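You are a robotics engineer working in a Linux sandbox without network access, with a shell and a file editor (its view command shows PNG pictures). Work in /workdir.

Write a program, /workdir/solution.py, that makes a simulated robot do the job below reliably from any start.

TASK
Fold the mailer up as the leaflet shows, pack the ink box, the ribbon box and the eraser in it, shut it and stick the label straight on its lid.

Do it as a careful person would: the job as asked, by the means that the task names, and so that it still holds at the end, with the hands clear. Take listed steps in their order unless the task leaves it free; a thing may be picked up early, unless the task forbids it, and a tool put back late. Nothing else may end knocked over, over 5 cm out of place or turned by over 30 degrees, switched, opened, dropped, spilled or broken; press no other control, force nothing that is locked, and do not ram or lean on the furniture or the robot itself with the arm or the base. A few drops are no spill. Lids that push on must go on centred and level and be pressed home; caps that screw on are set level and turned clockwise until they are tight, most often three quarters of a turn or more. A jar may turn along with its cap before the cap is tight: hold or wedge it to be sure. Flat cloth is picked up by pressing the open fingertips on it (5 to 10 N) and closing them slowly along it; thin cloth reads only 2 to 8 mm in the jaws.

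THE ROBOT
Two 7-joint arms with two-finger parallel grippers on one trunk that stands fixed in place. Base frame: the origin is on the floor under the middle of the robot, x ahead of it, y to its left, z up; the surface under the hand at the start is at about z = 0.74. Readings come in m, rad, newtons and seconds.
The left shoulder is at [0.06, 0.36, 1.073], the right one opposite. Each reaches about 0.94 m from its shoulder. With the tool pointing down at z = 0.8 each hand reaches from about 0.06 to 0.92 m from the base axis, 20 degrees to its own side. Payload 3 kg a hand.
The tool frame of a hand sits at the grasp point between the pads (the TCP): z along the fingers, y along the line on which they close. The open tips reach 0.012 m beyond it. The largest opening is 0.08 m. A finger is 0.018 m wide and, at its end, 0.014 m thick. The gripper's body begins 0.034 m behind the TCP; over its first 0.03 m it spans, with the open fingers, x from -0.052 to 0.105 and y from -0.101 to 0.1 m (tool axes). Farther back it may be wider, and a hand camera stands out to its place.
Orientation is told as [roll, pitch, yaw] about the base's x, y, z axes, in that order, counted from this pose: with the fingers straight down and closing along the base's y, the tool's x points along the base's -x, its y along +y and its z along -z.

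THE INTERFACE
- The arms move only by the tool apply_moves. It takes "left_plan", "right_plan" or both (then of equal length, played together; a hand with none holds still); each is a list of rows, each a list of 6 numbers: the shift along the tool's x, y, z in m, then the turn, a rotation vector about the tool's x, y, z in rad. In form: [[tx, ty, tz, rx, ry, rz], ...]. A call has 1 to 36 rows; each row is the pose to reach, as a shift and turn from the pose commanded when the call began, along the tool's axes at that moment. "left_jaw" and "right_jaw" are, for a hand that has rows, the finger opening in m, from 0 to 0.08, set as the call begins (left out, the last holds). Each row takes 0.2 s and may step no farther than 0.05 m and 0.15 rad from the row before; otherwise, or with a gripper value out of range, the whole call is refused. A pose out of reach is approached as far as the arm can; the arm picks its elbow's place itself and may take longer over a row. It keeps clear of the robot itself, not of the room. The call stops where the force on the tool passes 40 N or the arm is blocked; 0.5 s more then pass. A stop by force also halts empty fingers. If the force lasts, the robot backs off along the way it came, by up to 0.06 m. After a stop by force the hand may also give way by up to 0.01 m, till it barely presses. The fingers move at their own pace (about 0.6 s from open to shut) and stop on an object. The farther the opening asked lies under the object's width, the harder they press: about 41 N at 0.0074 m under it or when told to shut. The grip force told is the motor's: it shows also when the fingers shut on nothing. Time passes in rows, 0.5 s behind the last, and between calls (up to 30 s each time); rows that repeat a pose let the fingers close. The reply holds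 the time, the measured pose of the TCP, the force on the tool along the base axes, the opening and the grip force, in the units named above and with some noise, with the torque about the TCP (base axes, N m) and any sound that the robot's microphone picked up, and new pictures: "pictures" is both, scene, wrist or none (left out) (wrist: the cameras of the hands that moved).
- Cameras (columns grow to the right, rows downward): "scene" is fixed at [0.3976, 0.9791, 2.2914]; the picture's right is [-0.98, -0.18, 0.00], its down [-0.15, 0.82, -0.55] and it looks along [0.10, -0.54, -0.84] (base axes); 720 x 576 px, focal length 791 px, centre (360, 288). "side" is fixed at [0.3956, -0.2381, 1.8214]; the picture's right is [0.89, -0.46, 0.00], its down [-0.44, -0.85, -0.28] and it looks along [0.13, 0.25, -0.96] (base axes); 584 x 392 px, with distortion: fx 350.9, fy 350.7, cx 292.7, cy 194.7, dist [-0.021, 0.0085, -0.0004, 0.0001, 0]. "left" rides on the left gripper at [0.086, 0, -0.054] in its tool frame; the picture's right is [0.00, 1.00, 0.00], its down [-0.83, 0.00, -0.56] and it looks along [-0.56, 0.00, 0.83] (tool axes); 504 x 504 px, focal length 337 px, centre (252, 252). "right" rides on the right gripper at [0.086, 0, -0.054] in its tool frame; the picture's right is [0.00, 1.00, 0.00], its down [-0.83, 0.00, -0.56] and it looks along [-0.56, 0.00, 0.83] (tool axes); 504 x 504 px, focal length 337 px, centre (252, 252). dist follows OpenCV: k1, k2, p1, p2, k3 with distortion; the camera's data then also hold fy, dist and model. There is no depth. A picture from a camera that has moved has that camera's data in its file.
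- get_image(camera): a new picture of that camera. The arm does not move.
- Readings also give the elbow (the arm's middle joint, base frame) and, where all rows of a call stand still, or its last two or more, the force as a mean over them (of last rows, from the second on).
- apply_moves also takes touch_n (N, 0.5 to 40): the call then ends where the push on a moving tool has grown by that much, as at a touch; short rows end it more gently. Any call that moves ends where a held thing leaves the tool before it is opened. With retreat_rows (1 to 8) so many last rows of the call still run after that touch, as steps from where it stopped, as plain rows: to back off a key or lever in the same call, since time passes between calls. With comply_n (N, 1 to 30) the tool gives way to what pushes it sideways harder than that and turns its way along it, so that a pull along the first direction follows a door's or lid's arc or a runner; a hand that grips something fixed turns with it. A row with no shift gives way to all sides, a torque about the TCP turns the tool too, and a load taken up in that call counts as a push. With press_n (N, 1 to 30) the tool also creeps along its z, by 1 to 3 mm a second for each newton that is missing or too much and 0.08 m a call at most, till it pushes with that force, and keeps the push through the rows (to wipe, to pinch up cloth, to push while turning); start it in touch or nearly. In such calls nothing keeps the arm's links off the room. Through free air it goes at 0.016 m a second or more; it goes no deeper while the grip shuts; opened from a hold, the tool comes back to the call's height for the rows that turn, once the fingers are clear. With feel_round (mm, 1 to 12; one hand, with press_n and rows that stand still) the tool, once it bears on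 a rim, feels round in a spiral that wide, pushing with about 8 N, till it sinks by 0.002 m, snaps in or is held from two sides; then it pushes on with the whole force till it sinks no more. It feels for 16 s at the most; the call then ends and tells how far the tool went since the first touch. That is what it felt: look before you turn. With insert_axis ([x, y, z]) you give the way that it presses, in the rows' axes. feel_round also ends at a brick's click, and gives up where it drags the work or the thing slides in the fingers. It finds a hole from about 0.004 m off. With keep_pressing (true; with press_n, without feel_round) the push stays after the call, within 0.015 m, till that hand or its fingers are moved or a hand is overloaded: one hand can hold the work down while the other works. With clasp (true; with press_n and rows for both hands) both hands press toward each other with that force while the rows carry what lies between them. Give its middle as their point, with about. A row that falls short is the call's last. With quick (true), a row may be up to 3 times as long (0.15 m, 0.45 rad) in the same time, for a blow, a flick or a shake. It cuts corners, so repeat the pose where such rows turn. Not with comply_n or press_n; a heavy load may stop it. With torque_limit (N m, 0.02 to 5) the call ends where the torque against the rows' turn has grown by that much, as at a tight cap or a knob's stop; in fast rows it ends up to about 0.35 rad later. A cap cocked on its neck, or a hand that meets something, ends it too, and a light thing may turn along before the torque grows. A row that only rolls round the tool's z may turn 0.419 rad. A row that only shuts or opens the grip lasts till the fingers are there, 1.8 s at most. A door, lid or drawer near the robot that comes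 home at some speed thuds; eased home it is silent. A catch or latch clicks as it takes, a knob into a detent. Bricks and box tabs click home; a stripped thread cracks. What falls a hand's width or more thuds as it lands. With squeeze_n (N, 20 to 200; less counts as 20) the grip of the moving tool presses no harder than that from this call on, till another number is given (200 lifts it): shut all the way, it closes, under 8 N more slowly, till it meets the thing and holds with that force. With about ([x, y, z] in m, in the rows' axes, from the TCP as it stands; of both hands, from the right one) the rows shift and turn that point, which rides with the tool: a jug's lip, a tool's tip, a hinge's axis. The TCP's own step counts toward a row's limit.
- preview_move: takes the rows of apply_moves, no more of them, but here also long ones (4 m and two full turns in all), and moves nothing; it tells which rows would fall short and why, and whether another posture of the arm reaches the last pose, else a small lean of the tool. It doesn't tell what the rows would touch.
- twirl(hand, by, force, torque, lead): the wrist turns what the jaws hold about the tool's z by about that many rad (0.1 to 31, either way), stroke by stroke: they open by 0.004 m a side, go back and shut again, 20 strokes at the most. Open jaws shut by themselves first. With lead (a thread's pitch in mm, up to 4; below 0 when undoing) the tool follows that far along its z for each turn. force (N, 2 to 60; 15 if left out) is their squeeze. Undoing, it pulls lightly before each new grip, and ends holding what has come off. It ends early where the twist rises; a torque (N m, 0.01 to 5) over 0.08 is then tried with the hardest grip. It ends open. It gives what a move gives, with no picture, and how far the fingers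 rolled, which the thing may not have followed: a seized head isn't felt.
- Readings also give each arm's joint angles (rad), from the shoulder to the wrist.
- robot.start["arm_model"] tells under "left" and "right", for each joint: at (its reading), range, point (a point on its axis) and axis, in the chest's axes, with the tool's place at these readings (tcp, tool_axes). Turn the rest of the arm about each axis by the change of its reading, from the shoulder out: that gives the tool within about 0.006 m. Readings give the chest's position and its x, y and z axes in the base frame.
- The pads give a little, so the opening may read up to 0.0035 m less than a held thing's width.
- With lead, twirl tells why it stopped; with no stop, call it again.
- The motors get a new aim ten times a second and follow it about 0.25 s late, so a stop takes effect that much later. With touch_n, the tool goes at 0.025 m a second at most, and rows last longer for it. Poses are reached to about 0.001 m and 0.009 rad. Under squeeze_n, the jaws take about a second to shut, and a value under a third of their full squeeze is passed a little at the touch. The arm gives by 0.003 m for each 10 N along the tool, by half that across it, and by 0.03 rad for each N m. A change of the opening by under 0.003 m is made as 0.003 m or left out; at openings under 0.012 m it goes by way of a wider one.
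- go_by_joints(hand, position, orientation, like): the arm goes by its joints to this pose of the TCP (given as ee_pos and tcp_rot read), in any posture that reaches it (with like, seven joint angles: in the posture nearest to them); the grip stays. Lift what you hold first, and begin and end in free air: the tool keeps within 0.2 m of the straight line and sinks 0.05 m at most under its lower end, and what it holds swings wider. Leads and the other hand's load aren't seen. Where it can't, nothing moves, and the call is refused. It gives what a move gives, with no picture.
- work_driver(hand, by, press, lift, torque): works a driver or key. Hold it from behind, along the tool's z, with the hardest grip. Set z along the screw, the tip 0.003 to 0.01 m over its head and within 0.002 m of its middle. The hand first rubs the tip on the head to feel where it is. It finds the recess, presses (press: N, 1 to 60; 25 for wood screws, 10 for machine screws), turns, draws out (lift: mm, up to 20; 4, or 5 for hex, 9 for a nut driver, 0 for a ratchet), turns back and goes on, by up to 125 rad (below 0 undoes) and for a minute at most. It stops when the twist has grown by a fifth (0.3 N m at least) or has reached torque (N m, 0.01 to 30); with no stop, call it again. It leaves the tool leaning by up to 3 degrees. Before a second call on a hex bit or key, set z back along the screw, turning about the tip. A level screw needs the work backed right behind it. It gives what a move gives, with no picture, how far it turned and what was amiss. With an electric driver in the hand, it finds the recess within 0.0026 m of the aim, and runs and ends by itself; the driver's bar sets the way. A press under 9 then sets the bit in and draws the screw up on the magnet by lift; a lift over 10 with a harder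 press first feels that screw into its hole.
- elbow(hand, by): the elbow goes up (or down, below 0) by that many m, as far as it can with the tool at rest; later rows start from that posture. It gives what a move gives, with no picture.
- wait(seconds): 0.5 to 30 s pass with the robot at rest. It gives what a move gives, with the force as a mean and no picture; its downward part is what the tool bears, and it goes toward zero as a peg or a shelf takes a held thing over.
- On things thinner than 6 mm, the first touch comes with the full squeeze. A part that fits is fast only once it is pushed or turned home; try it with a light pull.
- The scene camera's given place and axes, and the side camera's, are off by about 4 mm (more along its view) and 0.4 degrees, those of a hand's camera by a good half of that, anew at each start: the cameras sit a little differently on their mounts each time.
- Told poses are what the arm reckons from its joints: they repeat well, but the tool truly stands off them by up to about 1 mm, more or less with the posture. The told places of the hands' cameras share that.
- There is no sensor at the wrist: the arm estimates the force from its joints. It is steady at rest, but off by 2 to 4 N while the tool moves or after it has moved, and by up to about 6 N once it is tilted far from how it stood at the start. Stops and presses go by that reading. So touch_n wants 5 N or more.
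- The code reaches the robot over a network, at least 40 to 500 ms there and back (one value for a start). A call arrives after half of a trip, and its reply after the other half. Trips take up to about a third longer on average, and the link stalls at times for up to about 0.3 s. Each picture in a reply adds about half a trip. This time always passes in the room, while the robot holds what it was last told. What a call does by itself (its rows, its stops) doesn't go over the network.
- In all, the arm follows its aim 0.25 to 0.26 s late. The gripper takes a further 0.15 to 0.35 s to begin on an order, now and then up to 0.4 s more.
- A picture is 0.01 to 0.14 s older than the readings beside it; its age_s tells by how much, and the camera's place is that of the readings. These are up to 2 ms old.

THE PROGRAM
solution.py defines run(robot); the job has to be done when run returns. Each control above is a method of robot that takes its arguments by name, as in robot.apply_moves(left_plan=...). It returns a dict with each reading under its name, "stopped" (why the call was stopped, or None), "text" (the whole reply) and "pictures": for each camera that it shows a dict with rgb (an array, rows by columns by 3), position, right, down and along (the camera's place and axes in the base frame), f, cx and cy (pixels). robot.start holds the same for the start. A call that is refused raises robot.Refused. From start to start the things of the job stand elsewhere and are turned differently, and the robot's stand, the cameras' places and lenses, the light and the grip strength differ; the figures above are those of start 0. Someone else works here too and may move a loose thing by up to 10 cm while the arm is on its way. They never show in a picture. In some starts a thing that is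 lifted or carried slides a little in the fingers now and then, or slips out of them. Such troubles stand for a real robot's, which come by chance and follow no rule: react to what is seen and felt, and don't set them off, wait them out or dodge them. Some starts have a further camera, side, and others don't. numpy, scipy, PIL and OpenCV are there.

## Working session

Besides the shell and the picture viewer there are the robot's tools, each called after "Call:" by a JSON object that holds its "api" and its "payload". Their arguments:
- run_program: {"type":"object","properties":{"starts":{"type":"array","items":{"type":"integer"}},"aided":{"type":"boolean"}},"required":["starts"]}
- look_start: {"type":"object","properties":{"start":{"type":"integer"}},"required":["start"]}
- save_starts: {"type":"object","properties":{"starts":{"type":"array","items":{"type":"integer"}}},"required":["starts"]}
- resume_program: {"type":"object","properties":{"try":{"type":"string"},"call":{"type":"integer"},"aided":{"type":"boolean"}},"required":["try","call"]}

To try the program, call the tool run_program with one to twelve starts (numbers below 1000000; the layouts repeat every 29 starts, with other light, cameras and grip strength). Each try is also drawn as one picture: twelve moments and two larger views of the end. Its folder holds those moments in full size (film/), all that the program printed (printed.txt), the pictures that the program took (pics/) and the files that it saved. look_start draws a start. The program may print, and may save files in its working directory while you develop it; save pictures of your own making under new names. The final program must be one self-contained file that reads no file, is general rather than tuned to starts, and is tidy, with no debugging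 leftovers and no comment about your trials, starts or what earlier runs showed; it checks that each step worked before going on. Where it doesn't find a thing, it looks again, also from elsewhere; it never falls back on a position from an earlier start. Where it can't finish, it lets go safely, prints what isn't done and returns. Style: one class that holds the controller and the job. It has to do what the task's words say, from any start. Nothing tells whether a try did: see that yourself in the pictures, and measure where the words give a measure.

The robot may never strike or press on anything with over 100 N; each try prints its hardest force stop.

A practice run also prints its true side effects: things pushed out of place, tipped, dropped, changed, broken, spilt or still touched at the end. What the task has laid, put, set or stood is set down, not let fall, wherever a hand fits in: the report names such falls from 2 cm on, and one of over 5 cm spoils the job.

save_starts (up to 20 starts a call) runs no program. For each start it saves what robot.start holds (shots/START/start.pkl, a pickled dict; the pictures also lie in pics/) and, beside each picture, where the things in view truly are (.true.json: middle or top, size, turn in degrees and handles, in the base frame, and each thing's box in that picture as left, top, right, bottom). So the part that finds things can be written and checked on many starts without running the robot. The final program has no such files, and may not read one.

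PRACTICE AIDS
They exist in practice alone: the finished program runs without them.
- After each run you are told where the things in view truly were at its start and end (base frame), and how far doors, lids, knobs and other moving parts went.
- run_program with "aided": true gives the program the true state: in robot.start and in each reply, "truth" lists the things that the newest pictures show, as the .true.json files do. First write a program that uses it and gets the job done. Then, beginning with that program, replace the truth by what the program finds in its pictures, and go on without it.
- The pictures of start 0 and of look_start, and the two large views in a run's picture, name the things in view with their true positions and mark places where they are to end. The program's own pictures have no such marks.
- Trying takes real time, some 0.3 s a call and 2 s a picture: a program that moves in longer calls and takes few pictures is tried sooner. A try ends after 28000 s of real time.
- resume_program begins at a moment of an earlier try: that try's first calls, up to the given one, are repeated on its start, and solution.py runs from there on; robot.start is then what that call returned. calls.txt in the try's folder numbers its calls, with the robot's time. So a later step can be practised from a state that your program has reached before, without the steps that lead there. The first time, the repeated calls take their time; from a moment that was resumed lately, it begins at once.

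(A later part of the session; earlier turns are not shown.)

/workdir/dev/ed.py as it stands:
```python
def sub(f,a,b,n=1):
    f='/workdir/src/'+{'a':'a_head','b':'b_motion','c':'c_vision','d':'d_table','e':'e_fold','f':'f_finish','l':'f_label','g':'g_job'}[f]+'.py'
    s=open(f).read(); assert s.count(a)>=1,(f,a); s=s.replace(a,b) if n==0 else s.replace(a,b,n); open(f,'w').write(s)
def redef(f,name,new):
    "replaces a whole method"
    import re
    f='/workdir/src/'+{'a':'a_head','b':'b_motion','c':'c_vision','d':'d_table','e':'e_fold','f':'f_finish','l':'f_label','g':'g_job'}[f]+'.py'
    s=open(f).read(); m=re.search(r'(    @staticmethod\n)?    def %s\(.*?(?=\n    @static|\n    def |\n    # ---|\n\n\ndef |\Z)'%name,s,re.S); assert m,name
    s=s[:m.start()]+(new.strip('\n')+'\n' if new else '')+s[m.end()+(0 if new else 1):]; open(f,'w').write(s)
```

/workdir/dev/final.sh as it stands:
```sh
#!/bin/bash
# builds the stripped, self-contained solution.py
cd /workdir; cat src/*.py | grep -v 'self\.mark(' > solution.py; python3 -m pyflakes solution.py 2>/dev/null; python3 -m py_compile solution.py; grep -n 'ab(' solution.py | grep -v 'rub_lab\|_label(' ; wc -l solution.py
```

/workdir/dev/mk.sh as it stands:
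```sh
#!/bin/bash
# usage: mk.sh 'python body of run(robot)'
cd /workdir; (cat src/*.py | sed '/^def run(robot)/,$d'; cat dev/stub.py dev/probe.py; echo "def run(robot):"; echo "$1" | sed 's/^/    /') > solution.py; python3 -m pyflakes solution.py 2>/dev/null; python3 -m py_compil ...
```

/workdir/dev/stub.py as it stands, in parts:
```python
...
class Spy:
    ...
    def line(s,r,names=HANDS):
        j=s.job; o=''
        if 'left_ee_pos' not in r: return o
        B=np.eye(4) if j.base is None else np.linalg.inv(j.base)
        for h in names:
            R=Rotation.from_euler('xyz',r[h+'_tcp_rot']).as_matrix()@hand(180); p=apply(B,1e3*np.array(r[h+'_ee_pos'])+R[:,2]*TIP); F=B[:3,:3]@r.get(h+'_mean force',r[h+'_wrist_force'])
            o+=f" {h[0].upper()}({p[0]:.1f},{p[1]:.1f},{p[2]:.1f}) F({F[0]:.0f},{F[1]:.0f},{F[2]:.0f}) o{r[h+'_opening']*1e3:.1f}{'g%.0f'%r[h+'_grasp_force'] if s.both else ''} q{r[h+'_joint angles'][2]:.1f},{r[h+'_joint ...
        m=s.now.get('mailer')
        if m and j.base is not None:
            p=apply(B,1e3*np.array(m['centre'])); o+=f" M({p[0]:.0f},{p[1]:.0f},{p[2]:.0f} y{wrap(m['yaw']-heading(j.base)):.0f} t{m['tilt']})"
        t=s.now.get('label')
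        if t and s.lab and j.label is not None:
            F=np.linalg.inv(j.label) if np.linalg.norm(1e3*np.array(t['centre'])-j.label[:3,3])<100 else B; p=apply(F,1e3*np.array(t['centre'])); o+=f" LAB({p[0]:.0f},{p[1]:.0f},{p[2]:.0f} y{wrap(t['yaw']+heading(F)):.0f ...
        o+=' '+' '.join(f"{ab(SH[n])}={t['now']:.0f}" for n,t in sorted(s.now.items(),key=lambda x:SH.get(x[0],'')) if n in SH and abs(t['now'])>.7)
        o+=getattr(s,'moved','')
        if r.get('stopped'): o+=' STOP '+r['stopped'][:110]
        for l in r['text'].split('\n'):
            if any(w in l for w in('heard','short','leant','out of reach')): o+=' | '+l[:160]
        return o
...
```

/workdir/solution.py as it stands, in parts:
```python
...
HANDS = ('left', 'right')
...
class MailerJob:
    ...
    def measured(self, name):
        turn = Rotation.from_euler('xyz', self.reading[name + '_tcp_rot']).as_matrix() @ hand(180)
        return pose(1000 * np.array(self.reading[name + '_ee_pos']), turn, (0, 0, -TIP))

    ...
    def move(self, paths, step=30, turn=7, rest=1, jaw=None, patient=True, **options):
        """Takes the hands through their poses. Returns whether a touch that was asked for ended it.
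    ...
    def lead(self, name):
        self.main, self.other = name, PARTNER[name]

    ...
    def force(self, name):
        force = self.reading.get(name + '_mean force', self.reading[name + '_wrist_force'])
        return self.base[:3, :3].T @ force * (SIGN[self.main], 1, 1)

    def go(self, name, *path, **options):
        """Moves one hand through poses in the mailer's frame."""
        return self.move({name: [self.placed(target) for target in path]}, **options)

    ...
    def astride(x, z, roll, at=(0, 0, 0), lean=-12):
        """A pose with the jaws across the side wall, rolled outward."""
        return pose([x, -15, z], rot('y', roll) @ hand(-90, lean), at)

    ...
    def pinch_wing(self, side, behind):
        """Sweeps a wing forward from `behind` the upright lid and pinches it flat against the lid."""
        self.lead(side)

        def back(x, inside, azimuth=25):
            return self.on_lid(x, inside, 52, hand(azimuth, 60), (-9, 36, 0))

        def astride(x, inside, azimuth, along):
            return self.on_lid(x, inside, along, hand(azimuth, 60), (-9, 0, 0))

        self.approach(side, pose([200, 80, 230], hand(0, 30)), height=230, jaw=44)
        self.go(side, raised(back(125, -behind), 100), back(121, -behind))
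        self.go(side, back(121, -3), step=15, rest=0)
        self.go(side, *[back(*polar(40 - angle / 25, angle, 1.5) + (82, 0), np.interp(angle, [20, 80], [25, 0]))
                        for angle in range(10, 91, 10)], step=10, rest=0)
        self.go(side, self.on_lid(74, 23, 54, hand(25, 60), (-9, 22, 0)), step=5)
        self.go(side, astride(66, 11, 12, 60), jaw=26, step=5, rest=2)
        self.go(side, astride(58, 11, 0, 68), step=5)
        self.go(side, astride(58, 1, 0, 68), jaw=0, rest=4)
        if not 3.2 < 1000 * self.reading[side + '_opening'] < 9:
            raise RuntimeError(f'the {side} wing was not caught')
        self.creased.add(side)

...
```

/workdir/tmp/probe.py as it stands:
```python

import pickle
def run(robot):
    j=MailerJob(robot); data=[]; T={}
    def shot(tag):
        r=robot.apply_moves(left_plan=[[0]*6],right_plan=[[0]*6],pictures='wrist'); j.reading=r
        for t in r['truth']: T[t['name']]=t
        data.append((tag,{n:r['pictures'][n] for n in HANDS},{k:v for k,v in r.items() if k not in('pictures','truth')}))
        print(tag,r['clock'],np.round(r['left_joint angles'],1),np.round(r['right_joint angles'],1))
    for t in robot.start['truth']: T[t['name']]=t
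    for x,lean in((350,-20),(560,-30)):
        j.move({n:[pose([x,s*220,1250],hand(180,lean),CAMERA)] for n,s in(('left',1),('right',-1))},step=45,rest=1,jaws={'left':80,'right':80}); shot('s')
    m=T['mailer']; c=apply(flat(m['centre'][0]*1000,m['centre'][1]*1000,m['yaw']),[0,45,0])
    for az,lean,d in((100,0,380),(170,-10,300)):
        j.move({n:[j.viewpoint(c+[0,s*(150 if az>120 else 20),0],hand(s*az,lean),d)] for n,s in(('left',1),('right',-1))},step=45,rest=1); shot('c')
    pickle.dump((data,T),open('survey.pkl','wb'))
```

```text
truly, at the start (base frame, m): mailer middle [0.553, 0.06, 0.741], turned 76.0 degrees; ink box middle [0.443, 0.409, 0.749], turned 161.0 degrees; mailer inside top [0.549, 0.061, 0.743], turned 76.0 degrees; ribbon box middle [0.489, 0.311, 0.748], turned -142.0 degrees; eraser middle [0.404, -0.229, 0.748], turned -19.0 degrees; label middle [0.5, -0.293, 0.799], turned -63.0 degrees; mailer left front ear middle [0.602, -0.068, 0.741], turned to -0.0 degrees (shut 90.0, open 0.0); label feeder middle [0.534, -0.276, 0.775], turned -63.0 degrees; mailer left wall top middle [0.516, -0.089, 0.741], turned to -0.0 degrees (shut 90.0, open 0.0); mailer left inner wall middle [0.508, -0.119, 0.741], turned to -0.0 degrees (shut 90.0, open 0.0); mailer left outer wall middle [0.523, -0.058, 0.741], turned to -0.0 degrees (shut 90.0, open 0.0); mailer right inner wall middle [0.597, 0.24, 0.741], turned to -0.0 degrees (shut 90.0, open 0.0); mailer right wall top middle [0.59, 0.209, 0.741], turned to -0.0 degrees (shut 90.0, open 0.0); mailer front wall middle [0.63, 0.041, 0.741], turned to 0.0 degrees (shut 90.0, open 0.0); mailer right outer wall middle [0.582, 0.179, 0.741], turned to -0.0 degrees (shut 90.0, open 0.0); mailer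 right back ear middle [0.504, 0.188, 0.741], turned to 0.0 degrees (shut 90.0, open 0.0)
truly, at the end (base frame, m): mailer middle [0.471, 0.103, 0.741], turned -87.0 degrees; ink box middle [0.472, 0.142, 0.752], turned -176.0 degrees; mailer inside top [0.475, 0.103, 0.743], turned -87.0 degrees; ribbon box middle [0.476, 0.06, 0.751], turned -177.0 degrees; eraser middle [0.481, 0.098, 0.751], turned 3.0 degrees; label middle [0.473, 0.083, 0.798], turned -87.0 degrees; label feeder middle [0.533, -0.276, 0.775], turned -63.0 degrees; mailer left wall top middle [0.467, 0.193, 0.799], turned to 87.5 degrees (shut 90.0, open 0.0); mailer left outer wall middle [0.466, 0.196, 0.77], turned to 89.5 degrees (shut 90.0, open 0.0); mailer left back ear middle [0.495, 0.194, 0.768], turned to 89.4 degrees (shut 90.0, open 0.0); mailer left inner wall middle [0.467, 0.189, 0.771], turned to 91.7 degrees (shut 90.0, open 0.0); mailer left front ear middle [0.437, 0.191, 0.769], turned to 89.4 degrees (shut 90.0, open 0.0); mailer left lid wing middle [0.468, 0.18, 0.776], turned to 103.2 degrees (shut 90.0, open 0.0)
truly, parts that move: mailer left front ear turns from 90 (shut) to 0 (open) degrees: -0 at the start, -34.4 to 147.7 on the way, 89.4 at the end; mailer left wall top turns from 90 (shut) to 0 (open) degrees: -0 at the start, -1.6 to 89.7 on the way, 87.5 at the end; mailer left inner wall turns from 90 (shut) to 0 (open) degrees: -0 at the start, -0 to 154.5 on the way, 91.7 at the end; mailer left outer wall turns from 90 (shut) to 0 (open) degrees: -0 at the start, -0 to 90.5 on the way, 89.5 at the end; mailer right inner wall turns from 90 (shut) to 0 (open) degrees: -0 at the start, -0 to 154.5 on the way, 92.4 at the end; mailer right wall top turns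 from 90 (shut) to 0 (open) degrees: -0 at the start, -1.5 to 89.7 on the way, 86.9 at the end; mailer front wall turns from 90 (shut) to 0 (open) degrees: 0 at the start, 0 to 150.9 on the way, 89.3 at the end; mailer right outer wall turns from 90 (shut) to 0 (open) degrees: -0 at the start, -0 to 90.5 on the way, 89.5 at the end
trouble: the ink box has slipped out
trouble: nothing was felt where the card should be
done

start 361: the program ran to its end; ended at 1404 s after 584 calls; force stops 0; side effects: none; picture: runs/144_start361/film.png
truly, at the start (base frame, m): mailer middle [0.443, 0.005, 0.741], turned -114.0 degrees; ink box middle [0.408, 0.339, 0.749], turned -128.0 degrees; mailer inside top [0.447, 0.003, 0.743], turned -114.0 degrees; ribbon box middle [0.634, 0.24, 0.748], turned 126.0 degrees; eraser middle [0.56, -0.211, 0.748], turned 24.0 degrees; label middle [0.553, -0.317, 0.799], turned -121.0 degrees; label feeder middle [0.585, -0.336, 0.775], turned -121.0 degrees; mailer right lid wing middle [0.547, -0.154, 0.741], turned to 0.0 degrees (shut 90.0, open 0.0); mailer tuck flap middle [0.656, -0.09, 0.741], turned to -0.0 degrees (shut 90.0, open 0.0); mailer lid middle [0.588, -0.06, 0.741], turned to -0.0 degrees (shut 90.0, open 0.0); mailer right back ear middle [0.469, -0.13, 0.741], turned to 0.0 degrees (shut 90.0, open 0.0); mailer left inner wall middle [0.518, 0.174, 0.741], turned to -0.0 degrees (shut 90.0, open 0.0); mailer left wall top middle [0.506, 0.145, 0.741], turned to -0.0 degrees (shut 90.0, open 0.0); mailer left outer wall middle [0.493, 0.116, 0.741], turned to -0.0 degrees (shut 90.0, open 0.0); mailer left front ear middle [0.417, 0.14, 0.741], turned to -0.0 degrees (shut 90.0, open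 0.0); mailer back wall middle [0.516, -0.028, 0.741], turned to -0.0 degrees (shut 90.0, open 0.0)
truly, at the end (base frame, m): mailer middle [0.449, 0.041, 0.741], turned -87.0 degrees; ink box middle [0.449, 0.082, 0.752], turned -177.0 degrees; mailer inside top [0.453, 0.041, 0.743], turned -87.0 degrees; ribbon box middle [0.453, -0.001, 0.751], turned -177.0 degrees; eraser middle [0.456, 0.04, 0.751], turned 2.0 degrees; label middle [0.45, 0.02, 0.798], turned -87.0 degrees; label feeder middle [0.585, -0.336, 0.775], turned -121.0 degrees; mailer left wall top middle [0.444, 0.131, 0.799], turned to 87.3 degrees (shut 90.0, open 0.0); mailer left outer wall middle [0.444, 0.135, 0.77], turned to 89.5 degrees (shut 90.0, open 0.0); mailer left back ear middle [0.473, 0.133, 0.768], turned to 89.4 degrees (shut 90.0, open 0.0); mailer left inner wall middle [0.444, 0.128, 0.771], turned to 92.0 degrees (shut 90.0, open 0.0); mailer left lid wing middle [0.446, 0.119, 0.776], turned to 103.2 degrees (shut 90.0, open 0.0); mailer left front ear middle [0.415, 0.13, 0.769], turned to 89.4 degrees (shut 90.0, open 0.0); mailer right wall top middle [0.453, -0.049, 0.799], turned to 87.3 degrees (shut 90.0, open 0.0); mailer right outer wall middle [0.453, -0.052, 0.77], turned to 89.5 degrees (shut 90.0, open 0.0); mailer right back ear middle [0.482, -0.047, 0.768], turned to 89.4 degrees (shut 90.0, open 0.0)
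truly, parts that move: mailer right lid wing turns from 90 (shut) to 0 (open) degrees: 0 at the start, -0.8 to 172 on the way, 93.9 at the end; mailer tuck flap turns from 90 (shut) to 0 (open) degrees: -0 at the start, -2.6 to 113.4 on the way, 88 at the end; mailer lid turns from 90 (shut) to 0 (open) degrees: -0 at the start, -57.6 to 91.5 on the way, 91.5 at the end; mailer right back ear turns from 90 (shut) to 0 (open) degrees: 0 at the start, -0.5 to 148.2 on the way, 89.4 at the end; mailer left inner wall turns from 90 (shut) to 0 (open) degrees: -0 at the start, -0 to 154.6 on the way, 92 at the end; mailer left wall top turns from 90 (shut) to 0 (open) degrees: -0 at the start, -1.6 to 89.9 on the way, 87.3 at the end; mailer left outer wall turns from 90 (shut) to 0 (open) degrees: -0 at the start, -0 to 90.5 on the way, 89.5 at the end; mailer left front ear turns from 90 (shut) to 0 (open) degrees: -0 at the start, -32.6 to 148.4 on the way, 89.4 at the end
done

start 362: the program ran to its end; ended at 1284 s after 609 calls; force stops 0; side effects: none; picture: runs/144_start362/film.png
truly, at the start (base frame, m): mailer middle [0.488, 0.113, 0.741], turned 155.0 degrees; ink box middle [0.525, 0.386, 0.749], turned -8.0 degrees; mailer inside top [0.486, 0.109, 0.743], turned 155.0 degrees; ribbon box middle [0.374, 0.342, 0.748], turned 57.0 degrees; eraser middle [0.431, -0.217, 0.748], turned 18.0 degrees; label middle [0.549, -0.191, 0.799], turned -124.0 degrees; mailer left lid wing middle [0.513, -0.074, 0.741], turned to 0.0 degrees (shut 90.0, open 0.0); label feeder middle [0.58, -0.212, 0.775], turned -124.0 degrees; mailer left back ear middle [0.556, -0.006, 0.741], turned to 0.0 degrees (shut 90.0, open 0.0); mailer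 lid middle [0.42, -0.03, 0.741], turned to -0.0 degrees (shut 90.0, open 0.0); mailer tuck flap middle [0.389, -0.098, 0.741], turned to -0.0 degrees (shut 90.0, open 0.0); mailer back wall middle [0.454, 0.04, 0.741], turned to -0.0 degrees (shut 90.0, open 0.0); mailer left outer wall middle [0.598, 0.061, 0.741], turned to -0.0 degrees (shut 90.0, open 0.0); mailer left wall top middle [0.627, 0.048, 0.741], turned to -0.0 degrees (shut 90.0, open 0.0); mailer left inner wall middle [0.655, 0.035, 0.741], turned to -0.0 degrees (shut 90.0, open 0.0); mailer front wall middle [0.521, 0.185, 0.741], turned to 0.0 degrees (shut 90.0, open 0.0)
truly, at the end (base frame, m): mailer middle [0.466, 0.163, 0.741], turned -78.0 degrees; ink box middle [0.465, 0.203, 0.752], turned 11.0 degrees; mailer inside top [0.47, 0.163, 0.743], turned -78.0 degrees; ribbon box middle [0.478, 0.121, 0.751], turned 12.0 degrees; eraser middle [0.472, 0.159, 0.751], turned 12.0 degrees; label middle [0.471, 0.141, 0.798], turned -78.0 degrees; label feeder middle [0.58, -0.212, 0.775], turned -124.0 degrees; mailer left wall top middle [0.448, 0.251, 0.799], turned to 87.2 degrees (shut 90.0, open 0.0); mailer left back ear middle [0.475, 0.257, 0.768], turned to 89.4 degrees (shut 90.0, open 0.0); mailer left outer wall middle [0.447, 0.254, 0.77], turned to 89.5 degrees (shut 90.0, open 0.0); mailer left inner wall middle [0.448, 0.247, 0.771], turned to 92.1 degrees (shut 90.0, open 0.0); mailer left lid wing middle [0.451, 0.238, 0.776], turned to 103.3 degrees (shut 90.0, open 0.0); mailer left front ear middle [0.419, 0.245, 0.769], turned to 89.4 degrees (shut 90.0, open 0.0)
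truly, parts that move: mailer left lid wing turns from 90 (shut) to 0 (open) degrees: 0 at the start, 0 to 172 on the way, 103.3 at the end; mailer left back ear turns from 90 (shut) to 0 (open) degrees: 0 at the start, -1.4 to 147.6 on the way, 89.4 at the end; mailer lid turns from 90 (shut) to 0 (open) degrees: -0 at the start, -57.5 to 91.5 on the way, 91.5 at the end; mailer tuck flap turns from 90 (shut) to 0 (open) degrees: -0 at the start, -2.5 to 112.8 on the way, 88 at the end; mailer back wall turns from 90 (shut) to 0 (open) degrees: -0 at the start, -0 to 91.3 on the way, 91.2 at the end; mailer left outer wall turns from 90 (shut) to 0 (open) degrees: -0 at the start, -0 to 90.5 on the way, 89.5 at the end; mailer left wall top turns from 90 (shut) to 0 (open) degrees: -0 at the start, -0.5 to 90.1 on the way, 87.2 at the end; mailer left inner wall turns from 90 (shut) to 0 (open) degrees: -0 at the start, -0 to 154.4 on the way, 92.1 at the end
trouble: nothing was felt where the card should be
done

start 363: the program ran to its end; ended at 1490 s after 648 calls; force stops 0; side effects: none; picture: runs/144_start363/film.png
truly, at the start (base frame, m): mailer middle [0.635, -0.078, 0.741], turned -13.0 degrees; ink box middle [0.465, 0.262, 0.749], turned 158.0 degrees; mailer inside top [0.636, -0.074, 0.743], turned -13.0 degrees; ribbon box middle [0.469, 0.087, 0.748], turned -119.0 degrees; eraser middle [0.552, -0.285, 0.748], turned 77.0 degrees; label middle [0.681, -0.296, 0.799], turned -111.0 degrees; mailer tuck flap middle [0.687, 0.15, 0.741], turned to -0.0 degrees (shut 90.0, open 0.0); mailer lid middle [0.67, 0.077, 0.741], turned to -0.0 degrees (shut 90.0, open 0.0); mailer left lid wing middle [0.57, 0.1, 0.741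], turned to 0.0 degrees (shut 90.0, open 0.0); mailer back wall middle [0.653, 0.001, 0.741], turned to -0.0 degrees (shut 90.0, open 0.0); mailer left back ear middle [0.543, 0.024, 0.741], turned to 0.0 degrees (shut 90.0, open 0.0); mailer right lid wing middle [0.77, 0.054, 0.741], turned to 0.0 degrees (shut 90.0, open 0.0); label feeder middle [0.716, -0.309, 0.775], turned -111.0 degrees; mailer right back ear middle [0.762, -0.026, 0.741], turned to 0.0 degrees (shut 90.0, open 0.0); mailer front wall middle [0.617, -0.155, 0.741], turned to 0.0 degrees (shut 90.0, open 0.0); mailer left outer wall middle [0.516, -0.05, 0.741], turned to -0.0 degrees (shut 90.0, open 0.0)
truly, at the end (base frame, m): mailer middle [0.509, 0.042, 0.741], turned -82.0 degrees; ink box middle [0.51, 0.083, 0.752], turned -171.0 degrees; mailer inside top [0.513, 0.042, 0.743], turned -82.0 degrees; ribbon box middle [0.52, -0.001, 0.751], turned 8.0 degrees; eraser middle [0.516, 0.037, 0.751], turned 9.0 degrees; label middle [0.511, 0.02, 0.798], turned -81.0 degrees; label feeder middle [0.716, -0.309, 0.775], turned -111.0 degrees; mailer left wall top middle [0.496, 0.131, 0.799], turned to 87.8 degrees (shut 90.0, open 0.0); mailer left outer wall middle [0.495, 0.134, 0.77], turned to 89.5 degrees (shut 90.0, open 0.0); mailer left back ear middle [0.524, 0.135, 0.768], turned to 89.4 degrees (shut 90.0, open 0.0); mailer left inner wall middle [0.496, 0.127, 0.771], turned to 91.4 degrees (shut 90.0, open 0.0); mailer left front ear middle [0.467, 0.127, 0.769], turned to 89.4 degrees (shut 90.0, open 0.0); mailer left lid wing middle [0.499, 0.118, 0.776], turned to 103.2 degrees (shut 90.0, open 0.0); mailer right wall top middle [0.522, -0.047, 0.799], turned to 86.6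 degrees (shut 90.0, open 0.0); mailer right front ear middle [0.493, -0.052, 0.769], turned to 89.4 degrees (shut 90.0, open 0.0); mailer right outer wall middle [0.523, -0.051, 0.77], turned to 89.5 degrees (shut 90.0, open 0.0)
truly, parts that move: mailer tuck flap turns from 90 (shut) to 0 (open) degrees: -0 at the start, -2.5 to 112.9 on the way, 88 at the end; mailer lid turns from 90 (shut) to 0 (open) degrees: -0 at the start, -57.9 to 91.5 on the way, 91.5 at the end; mailer left lid wing turns from 90 (shut) to 0 (open) degrees: 0 at the start, 0 to 172 on the way, 103.2 at the end; mailer back wall turns from 90 (shut) to 0 (open) degrees: -0 at the start, -0 to 91.3 on the way, 91.2 at the end; mailer left back ear turns from 90 (shut) to 0 (open) degrees: 0 at the start, 0 to 146 on the way, 89.4 at the end; mailer right lid wing turns from 90 (shut) to 0 (open) degrees: 0 at the start, -0.1 to 172 on the way, 91.6 at the end; mailer right back ear turns from 90 (shut) to 0 (open) degrees: 0 at the start, 0 to 146.7 on the way, 89.4 at the end; mailer front wall turns from 90 (shut) to 0 (open) degrees: 0 at the start, 0 to 150.8 on the way, 89.3 at the end
trouble: the ribbon box was not caught
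trouble: nothing was felt where the card should be
done

start 364: the program ran to its end; ended at 1242 s after 562 calls; force stops 0; side effects: none; picture: runs/144_start364/film.png
truly, at the start (base frame, m): mailer middle [0.454, -0.014, 0.741], turned -85.0 degrees; ink box middle [0.584, 0.256, 0.749], turned -146.0 degrees; mailer inside top [0.458, -0.014, 0.743], turned -85.0 degrees; ribbon box middle [0.611, 0.391, 0.748], turned 67.0 degrees; eraser middle [0.57, -0.343, 0.748], turned -16.0 degrees; label middle [0.652, -0.262, 0.799], turned -79.0 degrees; mailer left inner wall middle [0.439, 0.17, 0.741], turned to -0.0 degrees (shut 90.0, open 0.0); mailer left wall top middle [0.441, 0.139, 0.741], turned to -0.0 degrees (shut 90.0, open 0.0); mailer left outer wall middle [0.444, 0.107, 0.741], turned to -0.0 degrees (shut 90.0, open 0.0); mailer left back ear middle [0.523, 0.104, 0.741], turned to 0.0 degrees (shut 90.0, open 0.0); mailer left front ear middle [0.367, 0.091, 0.741], turned to -0.0 degrees (shut 90.0, open 0.0); mailer left lid wing middle [0.604, 0.101, 0.741], turned to 0.0 degrees (shut 90.0, open 0.0); label feeder middle [0.689, -0.254, 0.775], turned -79.0 degrees; mailer back wall middle [0.534, -0.008, 0.741], turned to -0.0 degrees (shut 90.0, open 0.0); mailer front wall middle [0.375, -0.021, 0.741], turned to 0.0 degrees (shut 90.0, open 0.0); mailer lid middle [0.612, -0.001, 0.741], turned to -0.0 degrees (shut 90.0, open 0.0)
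truly, at the end (base frame, m): mailer middle [0.49, 0.076, 0.741], turned -87.0 degrees; ink box middle [0.489, 0.119, 0.752], turned 3.0 degrees; mailer inside top [0.494, 0.076, 0.743], turned -87.0 degrees; ribbon box middle [0.494, 0.034, 0.751], turned -178.0 degrees; label middle [0.492, 0.055, 0.798], turned -87.0 degrees; label feeder middle [0.689, -0.254, 0.775], turned -79.0 degrees; mailer left wall top middle [0.485, 0.166, 0.799], turned to 86.9 degrees (shut 90.0, open 0.0); mailer left outer wall middle [0.485, 0.169, 0.77], turned to 89.5 degrees (shut 90.0, open 0.0); mailer left back ear middle [0.514, 0.168, 0.768], turned to 89.4 degrees (shut 90.0, open 0.0); mailer left inner wall middle [0.485, 0.162, 0.771], turned to 92.3 degrees (shut 90.0, open 0.0); mailer left front ear middle [0.456, 0.164, 0.769], turned to 89.4 degrees (shut 90.0, open 0.0); mailer left lid wing middle [0.487, 0.153, 0.776], turned to 103.2 degrees (shut 90.0, open 0.0); mailer right wall top middle [0.495, -0.014, 0.799], turned to 85.9 degrees (shut 90.0, open 0.0)
truly, parts that move: mailer left inner wall turns from 90 (shut) to 0 (open) degrees: -0 at the start, -0 to 154.4 on the way, 92.3 at the end; mailer left wall top turns from 90 (shut) to 0 (open) degrees: -0 at the start, -0.5 to 89.8 on the way, 86.9 at the end; mailer left outer wall turns from 90 (shut) to 0 (open) degrees: -0 at the start, -0 to 90.5 on the way, 89.5 at the end; mailer left back ear turns from 90 (shut) to 0 (open) degrees: 0 at the start, -1.4 to 147.7 on the way, 89.4 at the end; mailer left front ear turns from 90 (shut) to 0 (open) degrees: -0 at the start, -33.5 to 145.6 on the way, 89.4 at the end; mailer left lid wing turns from 90 (shut) to 0 (open) degrees: 0 at the start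, 0 to 172 on the way, 103.2 at the end; mailer back wall turns from 90 (shut) to 0 (open) degrees: -0 at the start, -0 to 91.2 on the way, 91.2 at the end; mailer front wall turns from 90 (shut) to 0 (open) degrees: 0 at the start, 0 to 150.7 on the way, 89.3 at the end
trouble: the ink box has slipped out
done

start 365: the program ran to its end; ended at 1360 s after 554 calls; force stops 0; side effects: none; picture: runs/144_start365/film.png
truly, at the start (base frame, m): mailer middle [0.514, 0.064, 0.741], turned -177.0 degrees; ink box middle [0.388, 0.25, 0.749], turned 12.0 degrees; mailer inside top [0.514, 0.06, 0.743], turned -177.0 degrees; ribbon box middle [0.536, 0.371, 0.748], turned 109.0 degrees; eraser middle [0.383, -0.298, 0.748], turned 40.0 degrees; label middle [0.53, -0.31, 0.799], turned -90.0 degrees; mailer left front ear middle [0.622, 0.148, 0.741], turned to -0.0 degrees (shut 90.0, open 0.0); label feeder middle [0.567, -0.31, 0.775], turned -90.0 degrees; mailer tuck flap middle [0.527, -0.169, 0.741], turned to -0.0 degrees (shut 90.0, open 0.0); mailer front wall middle [0.51, 0.144, 0.741], turned to 0.0 degrees (shut 90.0, open 0.0); mailer left lid wing middle [0.625, -0.089, 0.741], turned to 0.0 degrees (shut 90.0, open 0.0); mailer left outer wall middle [0.636, 0.07, 0.741], turned to -0.0 degrees (shut 90.0, open 0.0); mailer left wall top middle [0.668, 0.072, 0.741], turned to -0.0 degrees (shut 90.0, open 0.0); mailer left inner wall middle [0.699, 0.074, 0.741], turned to -0.0 degrees (shut 90.0, open 0.0); mailer lid middle [0.523, -0.094, 0.741], turned to -0.0 degrees (shut 90.0, open 0.0); mailer left back ear middle [0.63, -0.009, 0.741], turned to 0.0 degrees (shut 90.0, open 0.0)
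truly, at the end (base frame, m): mailer middle [0.488, 0.074, 0.741], turned -86.0 degrees; ink box middle [0.488, 0.119, 0.752], turned 4.0 degrees; mailer inside top [0.492, 0.074, 0.743], turned -86.0 degrees; ribbon box middle [0.494, 0.033, 0.751], turned -177.0 degrees; eraser middle [0.496, 0.075, 0.751], turned 4.0 degrees; label middle [0.49, 0.053, 0.798], turned -85.0 degrees; label feeder middle [0.567, -0.31, 0.775], turned -90.0 degrees; mailer left wall top middle [0.481, 0.164, 0.799], turned to 87.7 degrees (shut 90.0, open 0.0); mailer left outer wall middle [0.481, 0.167, 0.77], turned to 89.5 degrees (shut 90.0, open 0.0); mailer left back ear middle [0.509, 0.166, 0.768], turned to 89.4 degrees (shut 90.0, open 0.0); mailer left inner wall middle [0.481, 0.16, 0.771], turned to 91.5 degrees (shut 90.0, open 0.0); mailer left front ear middle [0.452, 0.162, 0.769], turned to 89.4 degrees (shut 90.0, open 0.0); mailer left lid wing middle [0.483, 0.151, 0.776], turned to 103.2 degrees (shut 90.0, open 0.0); mailer right wall top middle [0.495, -0.016, 0.799], turned to 87.6 degrees (shut 90.0, open 0.0)
truly, parts that move: mailer left front ear turns from 90 (shut) to 0 (open) degrees: -0 at the start, -36.6 to 146 on the way, 89.4 at the end; mailer tuck flap turns from 90 (shut) to 0 (open) degrees: -0 at the start, -2.7 to 113.1 on the way, 88 at the end; mailer front wall turns from 90 (shut) to 0 (open) degrees: 0 at the start, 0 to 151.5 on the way, 89.3 at the end; mailer left lid wing turns from 90 (shut) to 0 (open) degrees: 0 at the start, 0 to 172 on the way, 103.2 at the end; mailer left outer wall turns from 90 (shut) to 0 (open) degrees: -0 at the start, -0 to 90.5 on the way, 89.5 at the end; mailer left wall top turns from 90 (shut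) to 0 (open) degrees: -0 at the start, -0.5 to 89.7 on the way, 87.7 at the end; mailer left inner wall turns from 90 (shut) to 0 (open) degrees: -0 at the start, -0 to 154.5 on the way, 91.5 at the end; mailer lid turns from 90 (shut) to 0 (open) degrees: -0 at the start, -58 to 91.5 on the way, 91.5 at the end
done
```

```bash
cd /workdir; cat dev/chk.py; python3 dev/chk.py 144
```

```text
# usage: chk.py RUNPREFIX -> tmp/a.png: the last look into the tray and the last look at the lid, per start
import sys,glob,os,json,numpy as np
from PIL import Image,ImageDraw
runs=sorted(glob.glob('/workdir/runs/%s_*'%sys.argv[1])); n=6; S=250
W=Image.new('RGB',(S*n,2*S*((len(runs)+n-1)//n)))
for k,r in enumerate(runs):
    fs=sorted(glob.glob(r+'/pics/*_left.png')+glob.glob(r+'/pics/*_right.png'),key=lambda f:int(os.path.basename(f).split('_')[0]))
    tray=None
    for f in fs:
        j=json.load(open(f[:-4]+'.json')); j=j.get('camera',j)
        a=np.array(j['along']); d=np.array(j['down'])
        single=len(glob.glob(f.rsplit('_',1)[0]+'_*.png'))==1
        if single and a[2]<-0.9 and d[0]>0.8 and abs(j['position'][2]-1.0414)<0.004 and j['position'][1]>-0.1: tray=f
    for row,f in enumerate((tray,fs[-1])):
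        if f is None: continue
        m=110 if row==0 else 100
        i=Image.open(f).convert('RGB').crop((m,m,504-m,504-m)).resize((S,S),Image.LANCZOS); ImageDraw.Draw(i).text((3,3),r.split('start')[-1]+' '+os.path.basename(f),fill=(255,255,0))
        W.paste(i,(S*(k%n),S*(2*(k//n)+row)))
W.save('/workdir/tmp/a.png')
```

View /workdir/tmp/a.png

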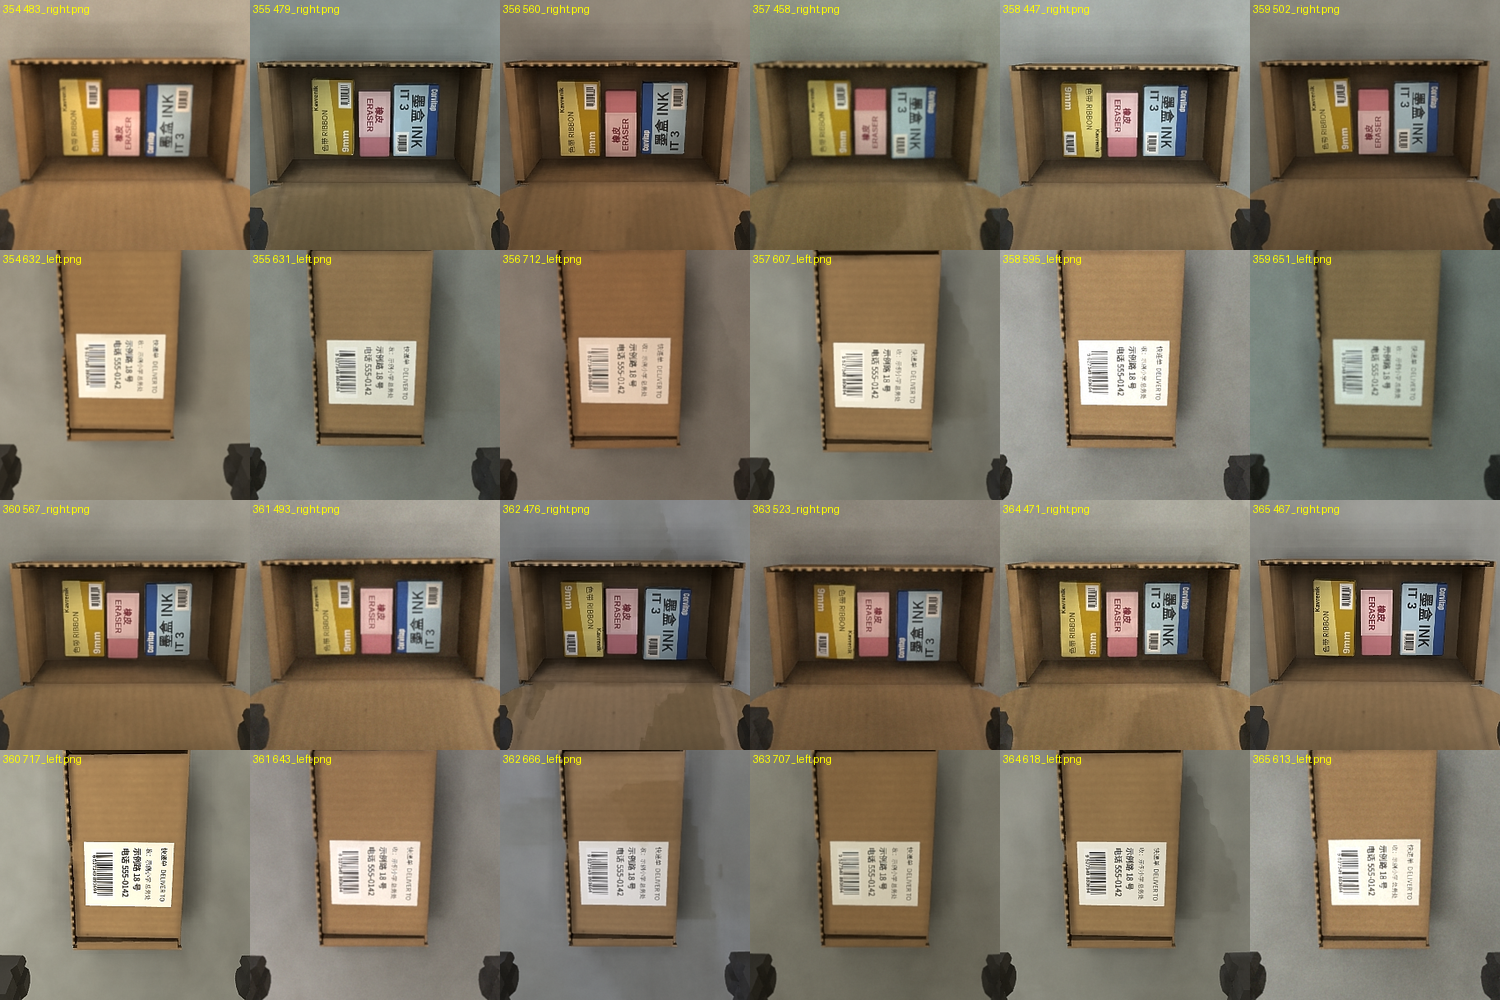

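```bash
cd /workdir; cp solution.py dev/final_144.py; cp -r src src_144; python3 - <<'E'
import glob,re
out=[]
for d in sorted(glob.glob('runs/1[1-4][0-9]_start*/log.txt')):
    L=open(d).read().split('\n')
    for i,l in enumerate(L):
        if 'attempt.fold_lid_flaps R' in l and i>3 and 'pinch_wing L' in L[i-1] and i+2<len(L):
            o=[float(re.search(r' o([\d.]+)',L[k]).group(1)) for k in (i-2,i-1,i+2)]
            F=re.search(r'F\(([^)]*)\)',L[i+2]).group(1).split(',')[2]
            p=re.search(r'L\(([^)]*)\)',L[i-1]).group(1)
            m=re.search(r'M\(([^)]*)\)',L[i-1]); 
            out.append((o[1],o[2],F,o[0],d.split('/')[1].replace('_start','/'),m.group(1) if m else ''))
out.sort()
print(len(out)); print(' '.join(f'{a}>{b}:{F}' for a,b,F,*_ in out))
for o in out[-9:]: print(o)
E
```

```text
101
4.6>4.2:8 4.7>4.3:7 4.7>4.5:5 4.7>4.5:6 4.7>4.7:6 4.8>4.5:18 4.8>4.6:13 4.8>4.6:13 4.8>4.8:1 4.9>4.6:12 4.9>4.6:12 4.9>4.6:6 4.9>4.8:3 4.9>4.9:6 5.0>4.6:13 5.0>4.6:15 5.0>4.7:10 5.0>4.7:11 5.0>4.7:2 5.0>4.7:6 5.0>4.7:8 5.0>4.8:-0 5.0>4.8:7 5.0>4.9:13 5.0>5.0:3 5.0>5.0:7 5.1>4.7:-1 5.1>4.7:18 5.1>4.7:2 5.1>4.8:1 5.1>4.8:11 5.1>4.8:12 5.1>4.8:2 5.1>4.8:3 5.1>4.8:4 5.1>4.8:9 5.1>4.9:11 5.1>5.0:15 5.2>4.7:3 5.2>4.8:10 5.2>4.8:11 5.2>4.8:12 5.2>4.8:17 5.2>4.8:6 5.2>4.8:9 5.2>4.9:2 5.2>4.9:3 5.2>4.9:6 5.2>4.9:6 5.2>5.0:11 5.3>4.8:1 5.3>4.8:10 5.3>4.8:3 5.3>4.9:-3 5.3>4.9:11 5.3>4.9:9 5.3>5.0:-1 5.3>5.0:10 5.3>5.0:10 5.3>5.0:13 5.3>5.0:2 5.3>5.0:5 5.3>5.0:9 5.4>4.8:13 5.4>5.0:13 5.4>5.1:5 5.5>4.9:6 5.5>5.0:10 5.5>5.0:11 5.5>5.1:6 5.5>5.2:6 5.5>5.3:15 5.6>5.0:10 5.6>5.3:12 5.6>5.3:14 5.6>5.3:2 5.6>5.3:6 5.7>5.0:13 5.7>5.3:8 5.7>5.7:8 5.8>5.0:13 5.8>5.8:6 5.9>5.6:1 5.9>5.9:-1 5.9>5.9:1 5.9>5.9:2 5.9>5.9:4 5.9>5.9:8 6.0>5.9:3 6.0>6.0:2 6.0>6.2:10 6.1>6.1:5 6.2>6.2:3 6.3>5.7:13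 6.3>6.3:9 6.5>6.5:4 6.5>6.8:3 6.5>6.8:6 7.1>7.1:5 7.5>5.0:-0 8.0>4.9:10
(6.2, 6.2, '3', 24.8, '116/72', '-1,1,3 y-0 t2')
(6.3, 5.7, '13', 25.8, '113/51', '-2,-3,1 y2 t0')
(6.3, 6.3, '9', 24.5, '128/208', '-1,0,3 y-0 t2')
(6.5, 6.5, '4', 25.8, '111/27', '-1,-2,1 y-0 t0')
(6.5, 6.8, '3', 26.6, '111/27', '-1,-0,2 y1 t1')
(6.5, 6.8, '6', 25.2, '117/49', '-1,1,3 y0 t2')
(7.1, 7.1, '5', 25.1, '143/346', '0,2,3 y-0 t2')
(7.5, 5.0, '-0', 25.0, '111/17', '-0,1,3 y0 t1')
(8.0, 4.9, '10', 26.6, '143/323', '2,2,3 y0 t1')
```

```bash
cd /workdir; cat >> dev/probe.py <<'E'
def repinch(j):
    sp=j.spy(); sp.both=True; j.aim={n:j.measured(n) for n in HANDS}; j.lead('right')
    def show(t): print(t,'o%.1f g%.1f'%(1e3*j.reading['left_opening'],j.reading['left_grasp_force']),np.round(j.force('left')))
    show('start'); j.jaw={}
    j.move({'left':[j.aim['left']]},rest=4); show('wait')
    j.move({'left':[j.aim['left']]},jaw=0,rest=5); show('again')
    j.move({'left':[j.aim['left']]},jaw=14,rest=3); show('open')
    j.move({'left':[j.aim['left']]},jaw=0,rest=5); show('shut')
    j.move({'left':[j.aim['left']]},rest=4); show('wait')
E
ls runs/143_start346/state_4*; dev/mk.sh 'dev(robot,[repinch],resume=("143_start346",'$(ls runs/143_start346/state_4[01]*.pkl | tail -1 | grep -o '[0-9]*\.pkl' | cut -d. -f1)'))'; tail -1 solution.py
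```

```text
runs/143_start346/state_403.pkl
runs/143_start346/state_408.pkl
runs/143_start346/state_443.pkl
runs/143_start346/state_485.pkl
    dev(robot,[repinch],resume=("143_start346",408))
```

Call:
{"api": "resume_program", "payload": {"try": "143_start346", "call": 427, "aided": true}}

```text
start 346: the program ran to its end; ended at 964 s after 5 calls; force stops 0; side effects: mo box front is still touched; mo box lid is still touched; mo box left dust is still touched; picture: runs/145_start346/film.png
truly, at the start (base frame, m): mailer middle [0.411, 0.074, 0.741], turned -140.0 degrees; ink box middle [0.429, 0.342, 0.749], turned 23.0 degrees; mailer inside top [0.414, 0.071, 0.743], turned -140.0 degrees; ribbon box middle [0.596, 0.353, 0.748], turned -35.0 degrees; eraser middle [0.301, -0.212, 0.748], turned 48.0 degrees; label middle [0.487, -0.239, 0.799], turned -107.0 degrees; mailer left front ear middle [0.445, 0.206, 0.741], turned to -0.0 degrees (shut 90.0, open 0.0); mailer left inner wall middle [0.552, 0.194, 0.741], turned to -0.0 degrees (shut 90.0, open 0.0); mailer left wall top middle [0.528, 0.173, 0.741], turned to -0.0 degrees (shut 90.0, open 0.0); mailer left outer wall middle [0.504, 0.153, 0.741], turned to -0.0 degrees (shut 90.0, open 0.0); label feeder middle [0.523, -0.25, 0.775], turned -107.0 degrees; mailer left back ear middle [0.547, 0.087, 0.741], turned to 0.0 degrees (shut 90.0, open 0.0); mailer front wall middle [0.359, 0.134, 0.741], turned to 0.0 degrees (shut 90.0, open 0.0); mailer tuck flap middle [0.562, -0.104, 0.741], turned to -0.0 degrees (shut 90.0, open 0.0); mailer back wall middle [0.463, 0.013, 0.741], turned to -0.0 degrees (shut 90.0, open 0.0); mailer left lid wing middle [0.592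, 0.019, 0.741], turned to 0.0 degrees (shut 90.0, open 0.0)
truly, at the end (base frame, m): mailer middle [0.393, 0.134, 0.743], turned -89.0 degrees; ink box middle [0.397, 0.175, 0.753], turned 0.0 degrees; mailer inside top [0.397, 0.134, 0.744], turned -89.0 degrees; ribbon box middle [0.394, 0.091, 0.753], turned 0.0 degrees; eraser middle [0.401, 0.129, 0.753], turned 1.0 degrees; label middle [0.487, -0.239, 0.799], turned -107.0 degrees; mailer left lid wing middle [0.44, 0.196, 0.851], turned to 172.0 degrees (shut 90.0, open 0.0); mailer right front ear middle [0.365, 0.043, 0.769], turned to 89.4 degrees (shut 90.0, open 0.0); mailer right inner wall middle [0.394, 0.047, 0.772], turned to 91.4 degrees (shut 90.0, open 0.0); mailer right outer wall middle [0.394, 0.04, 0.771], turned to 89.5 degrees (shut 90.0, open 0.0); mailer right wall top middle [0.393, 0.043, 0.8], turned to 87.9 degrees (shut 90.0, open 0.0); mailer front wall middle [0.341, 0.133, 0.77], turned to 90.9 degrees (shut 90.0, open 0.0); mailer lid middle [0.444, 0.134, 0.851], turned to -3.7 degrees (shut 90.0, open 0.0); mailer right back ear middle [0.423, 0.044, 0.77], turned to 89.4 degrees (shut 90.0, open 0.0); mailer left wall top middle [0.39, 0.224, 0.8], turned to 89.0 degrees (shut 90.0, open 0.0); mailer tuck flap middle [0.447, 0.134, 0.925], turned to -1.2 degrees (shut 90.0, open 0.0)
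truly, parts that move: mailer left front ear turns from 90 (shut) to 0 (open) degrees: -0 at the start, -36.2 to 146.5 on the way, 89.4 at the end; mailer left inner wall turns from 90 (shut) to 0 (open) degrees: -0 at the start, -0 to 154.5 on the way, 90.1 at the end; mailer left wall top turns from 90 (shut) to 0 (open) degrees: -0 at the start, -0.5 to 90.5 on the way, 89 at the end; mailer left outer wall turns from 90 (shut) to 0 (open) degrees: -0 at the start, -0.1 to 90.4 on the way, 89.5 at the end; mailer left back ear turns from 90 (shut) to 0 (open) degrees: 0 at the start, -1.4 to 148.5 on the way, 89.4 at the end; mailer front wall turns from 90 (shut) to 0 (open) degrees: 0 at the start, 0 to 151.6 on the way, 90.9 at the end; mailer tuck flap turns from 90 (shut) to 0 (open) degrees: -0 at the start, -2.5 to 8.8 on the way, -1.2 at the end; mailer back wall turns from 90 (shut) to 0 (open) degrees: -0 at the start, -0 to 91 on the way, 91 at the end
start o7.1 g2.5 [-1.  1.  1.]
wait o7.1 g2.4 [-2.  1.  1.]
again o7.1 g2.5 [-2.  1.  1.]
open o12.4 g1.4 [-2.  1.  1.]
shut o5.3 g21.1 [-2.  0.  2.]
wait o5.3 g20.7 [-2. -0.  2.]
```

```bash
cd /workdir; cat > /tmp/e.py <<'E'
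from ed import *
sub('f',"""        self.go(side, astride(58, 1, 0, 68), jaw=0, rest=4)
""","""        for jaw in (0, 14, 0, 14, 0):
            self.go(side, astride(58, 1, 0, 68), jaw=jaw, rest=4)
            if not jaw and self.reading[side + '_grasp_force'] > 12:
                break
""")
sub('f',"""and pinches it flat against the lid.\"\"\"""","""and pinches it flat against the lid; jaws that stall
        before they press are shut anew.\"\"\"""")
E
cd dev; PYTHONPATH=. python3 /tmp/e.py; cd ..; sed -i "s/{'g%.0f'%r\[h+'_grasp_force'\] if s.both else ''}/g{r[h+'_grasp_force']:.0f}/" dev/stub.py; grep -c "g{r\[h" dev/stub.py; dev/final.sh; awk 'length>120' solution.py; dev/mk.sh 'dev(robot,["work()"])'
```

```text
1
1768 solution.py
```

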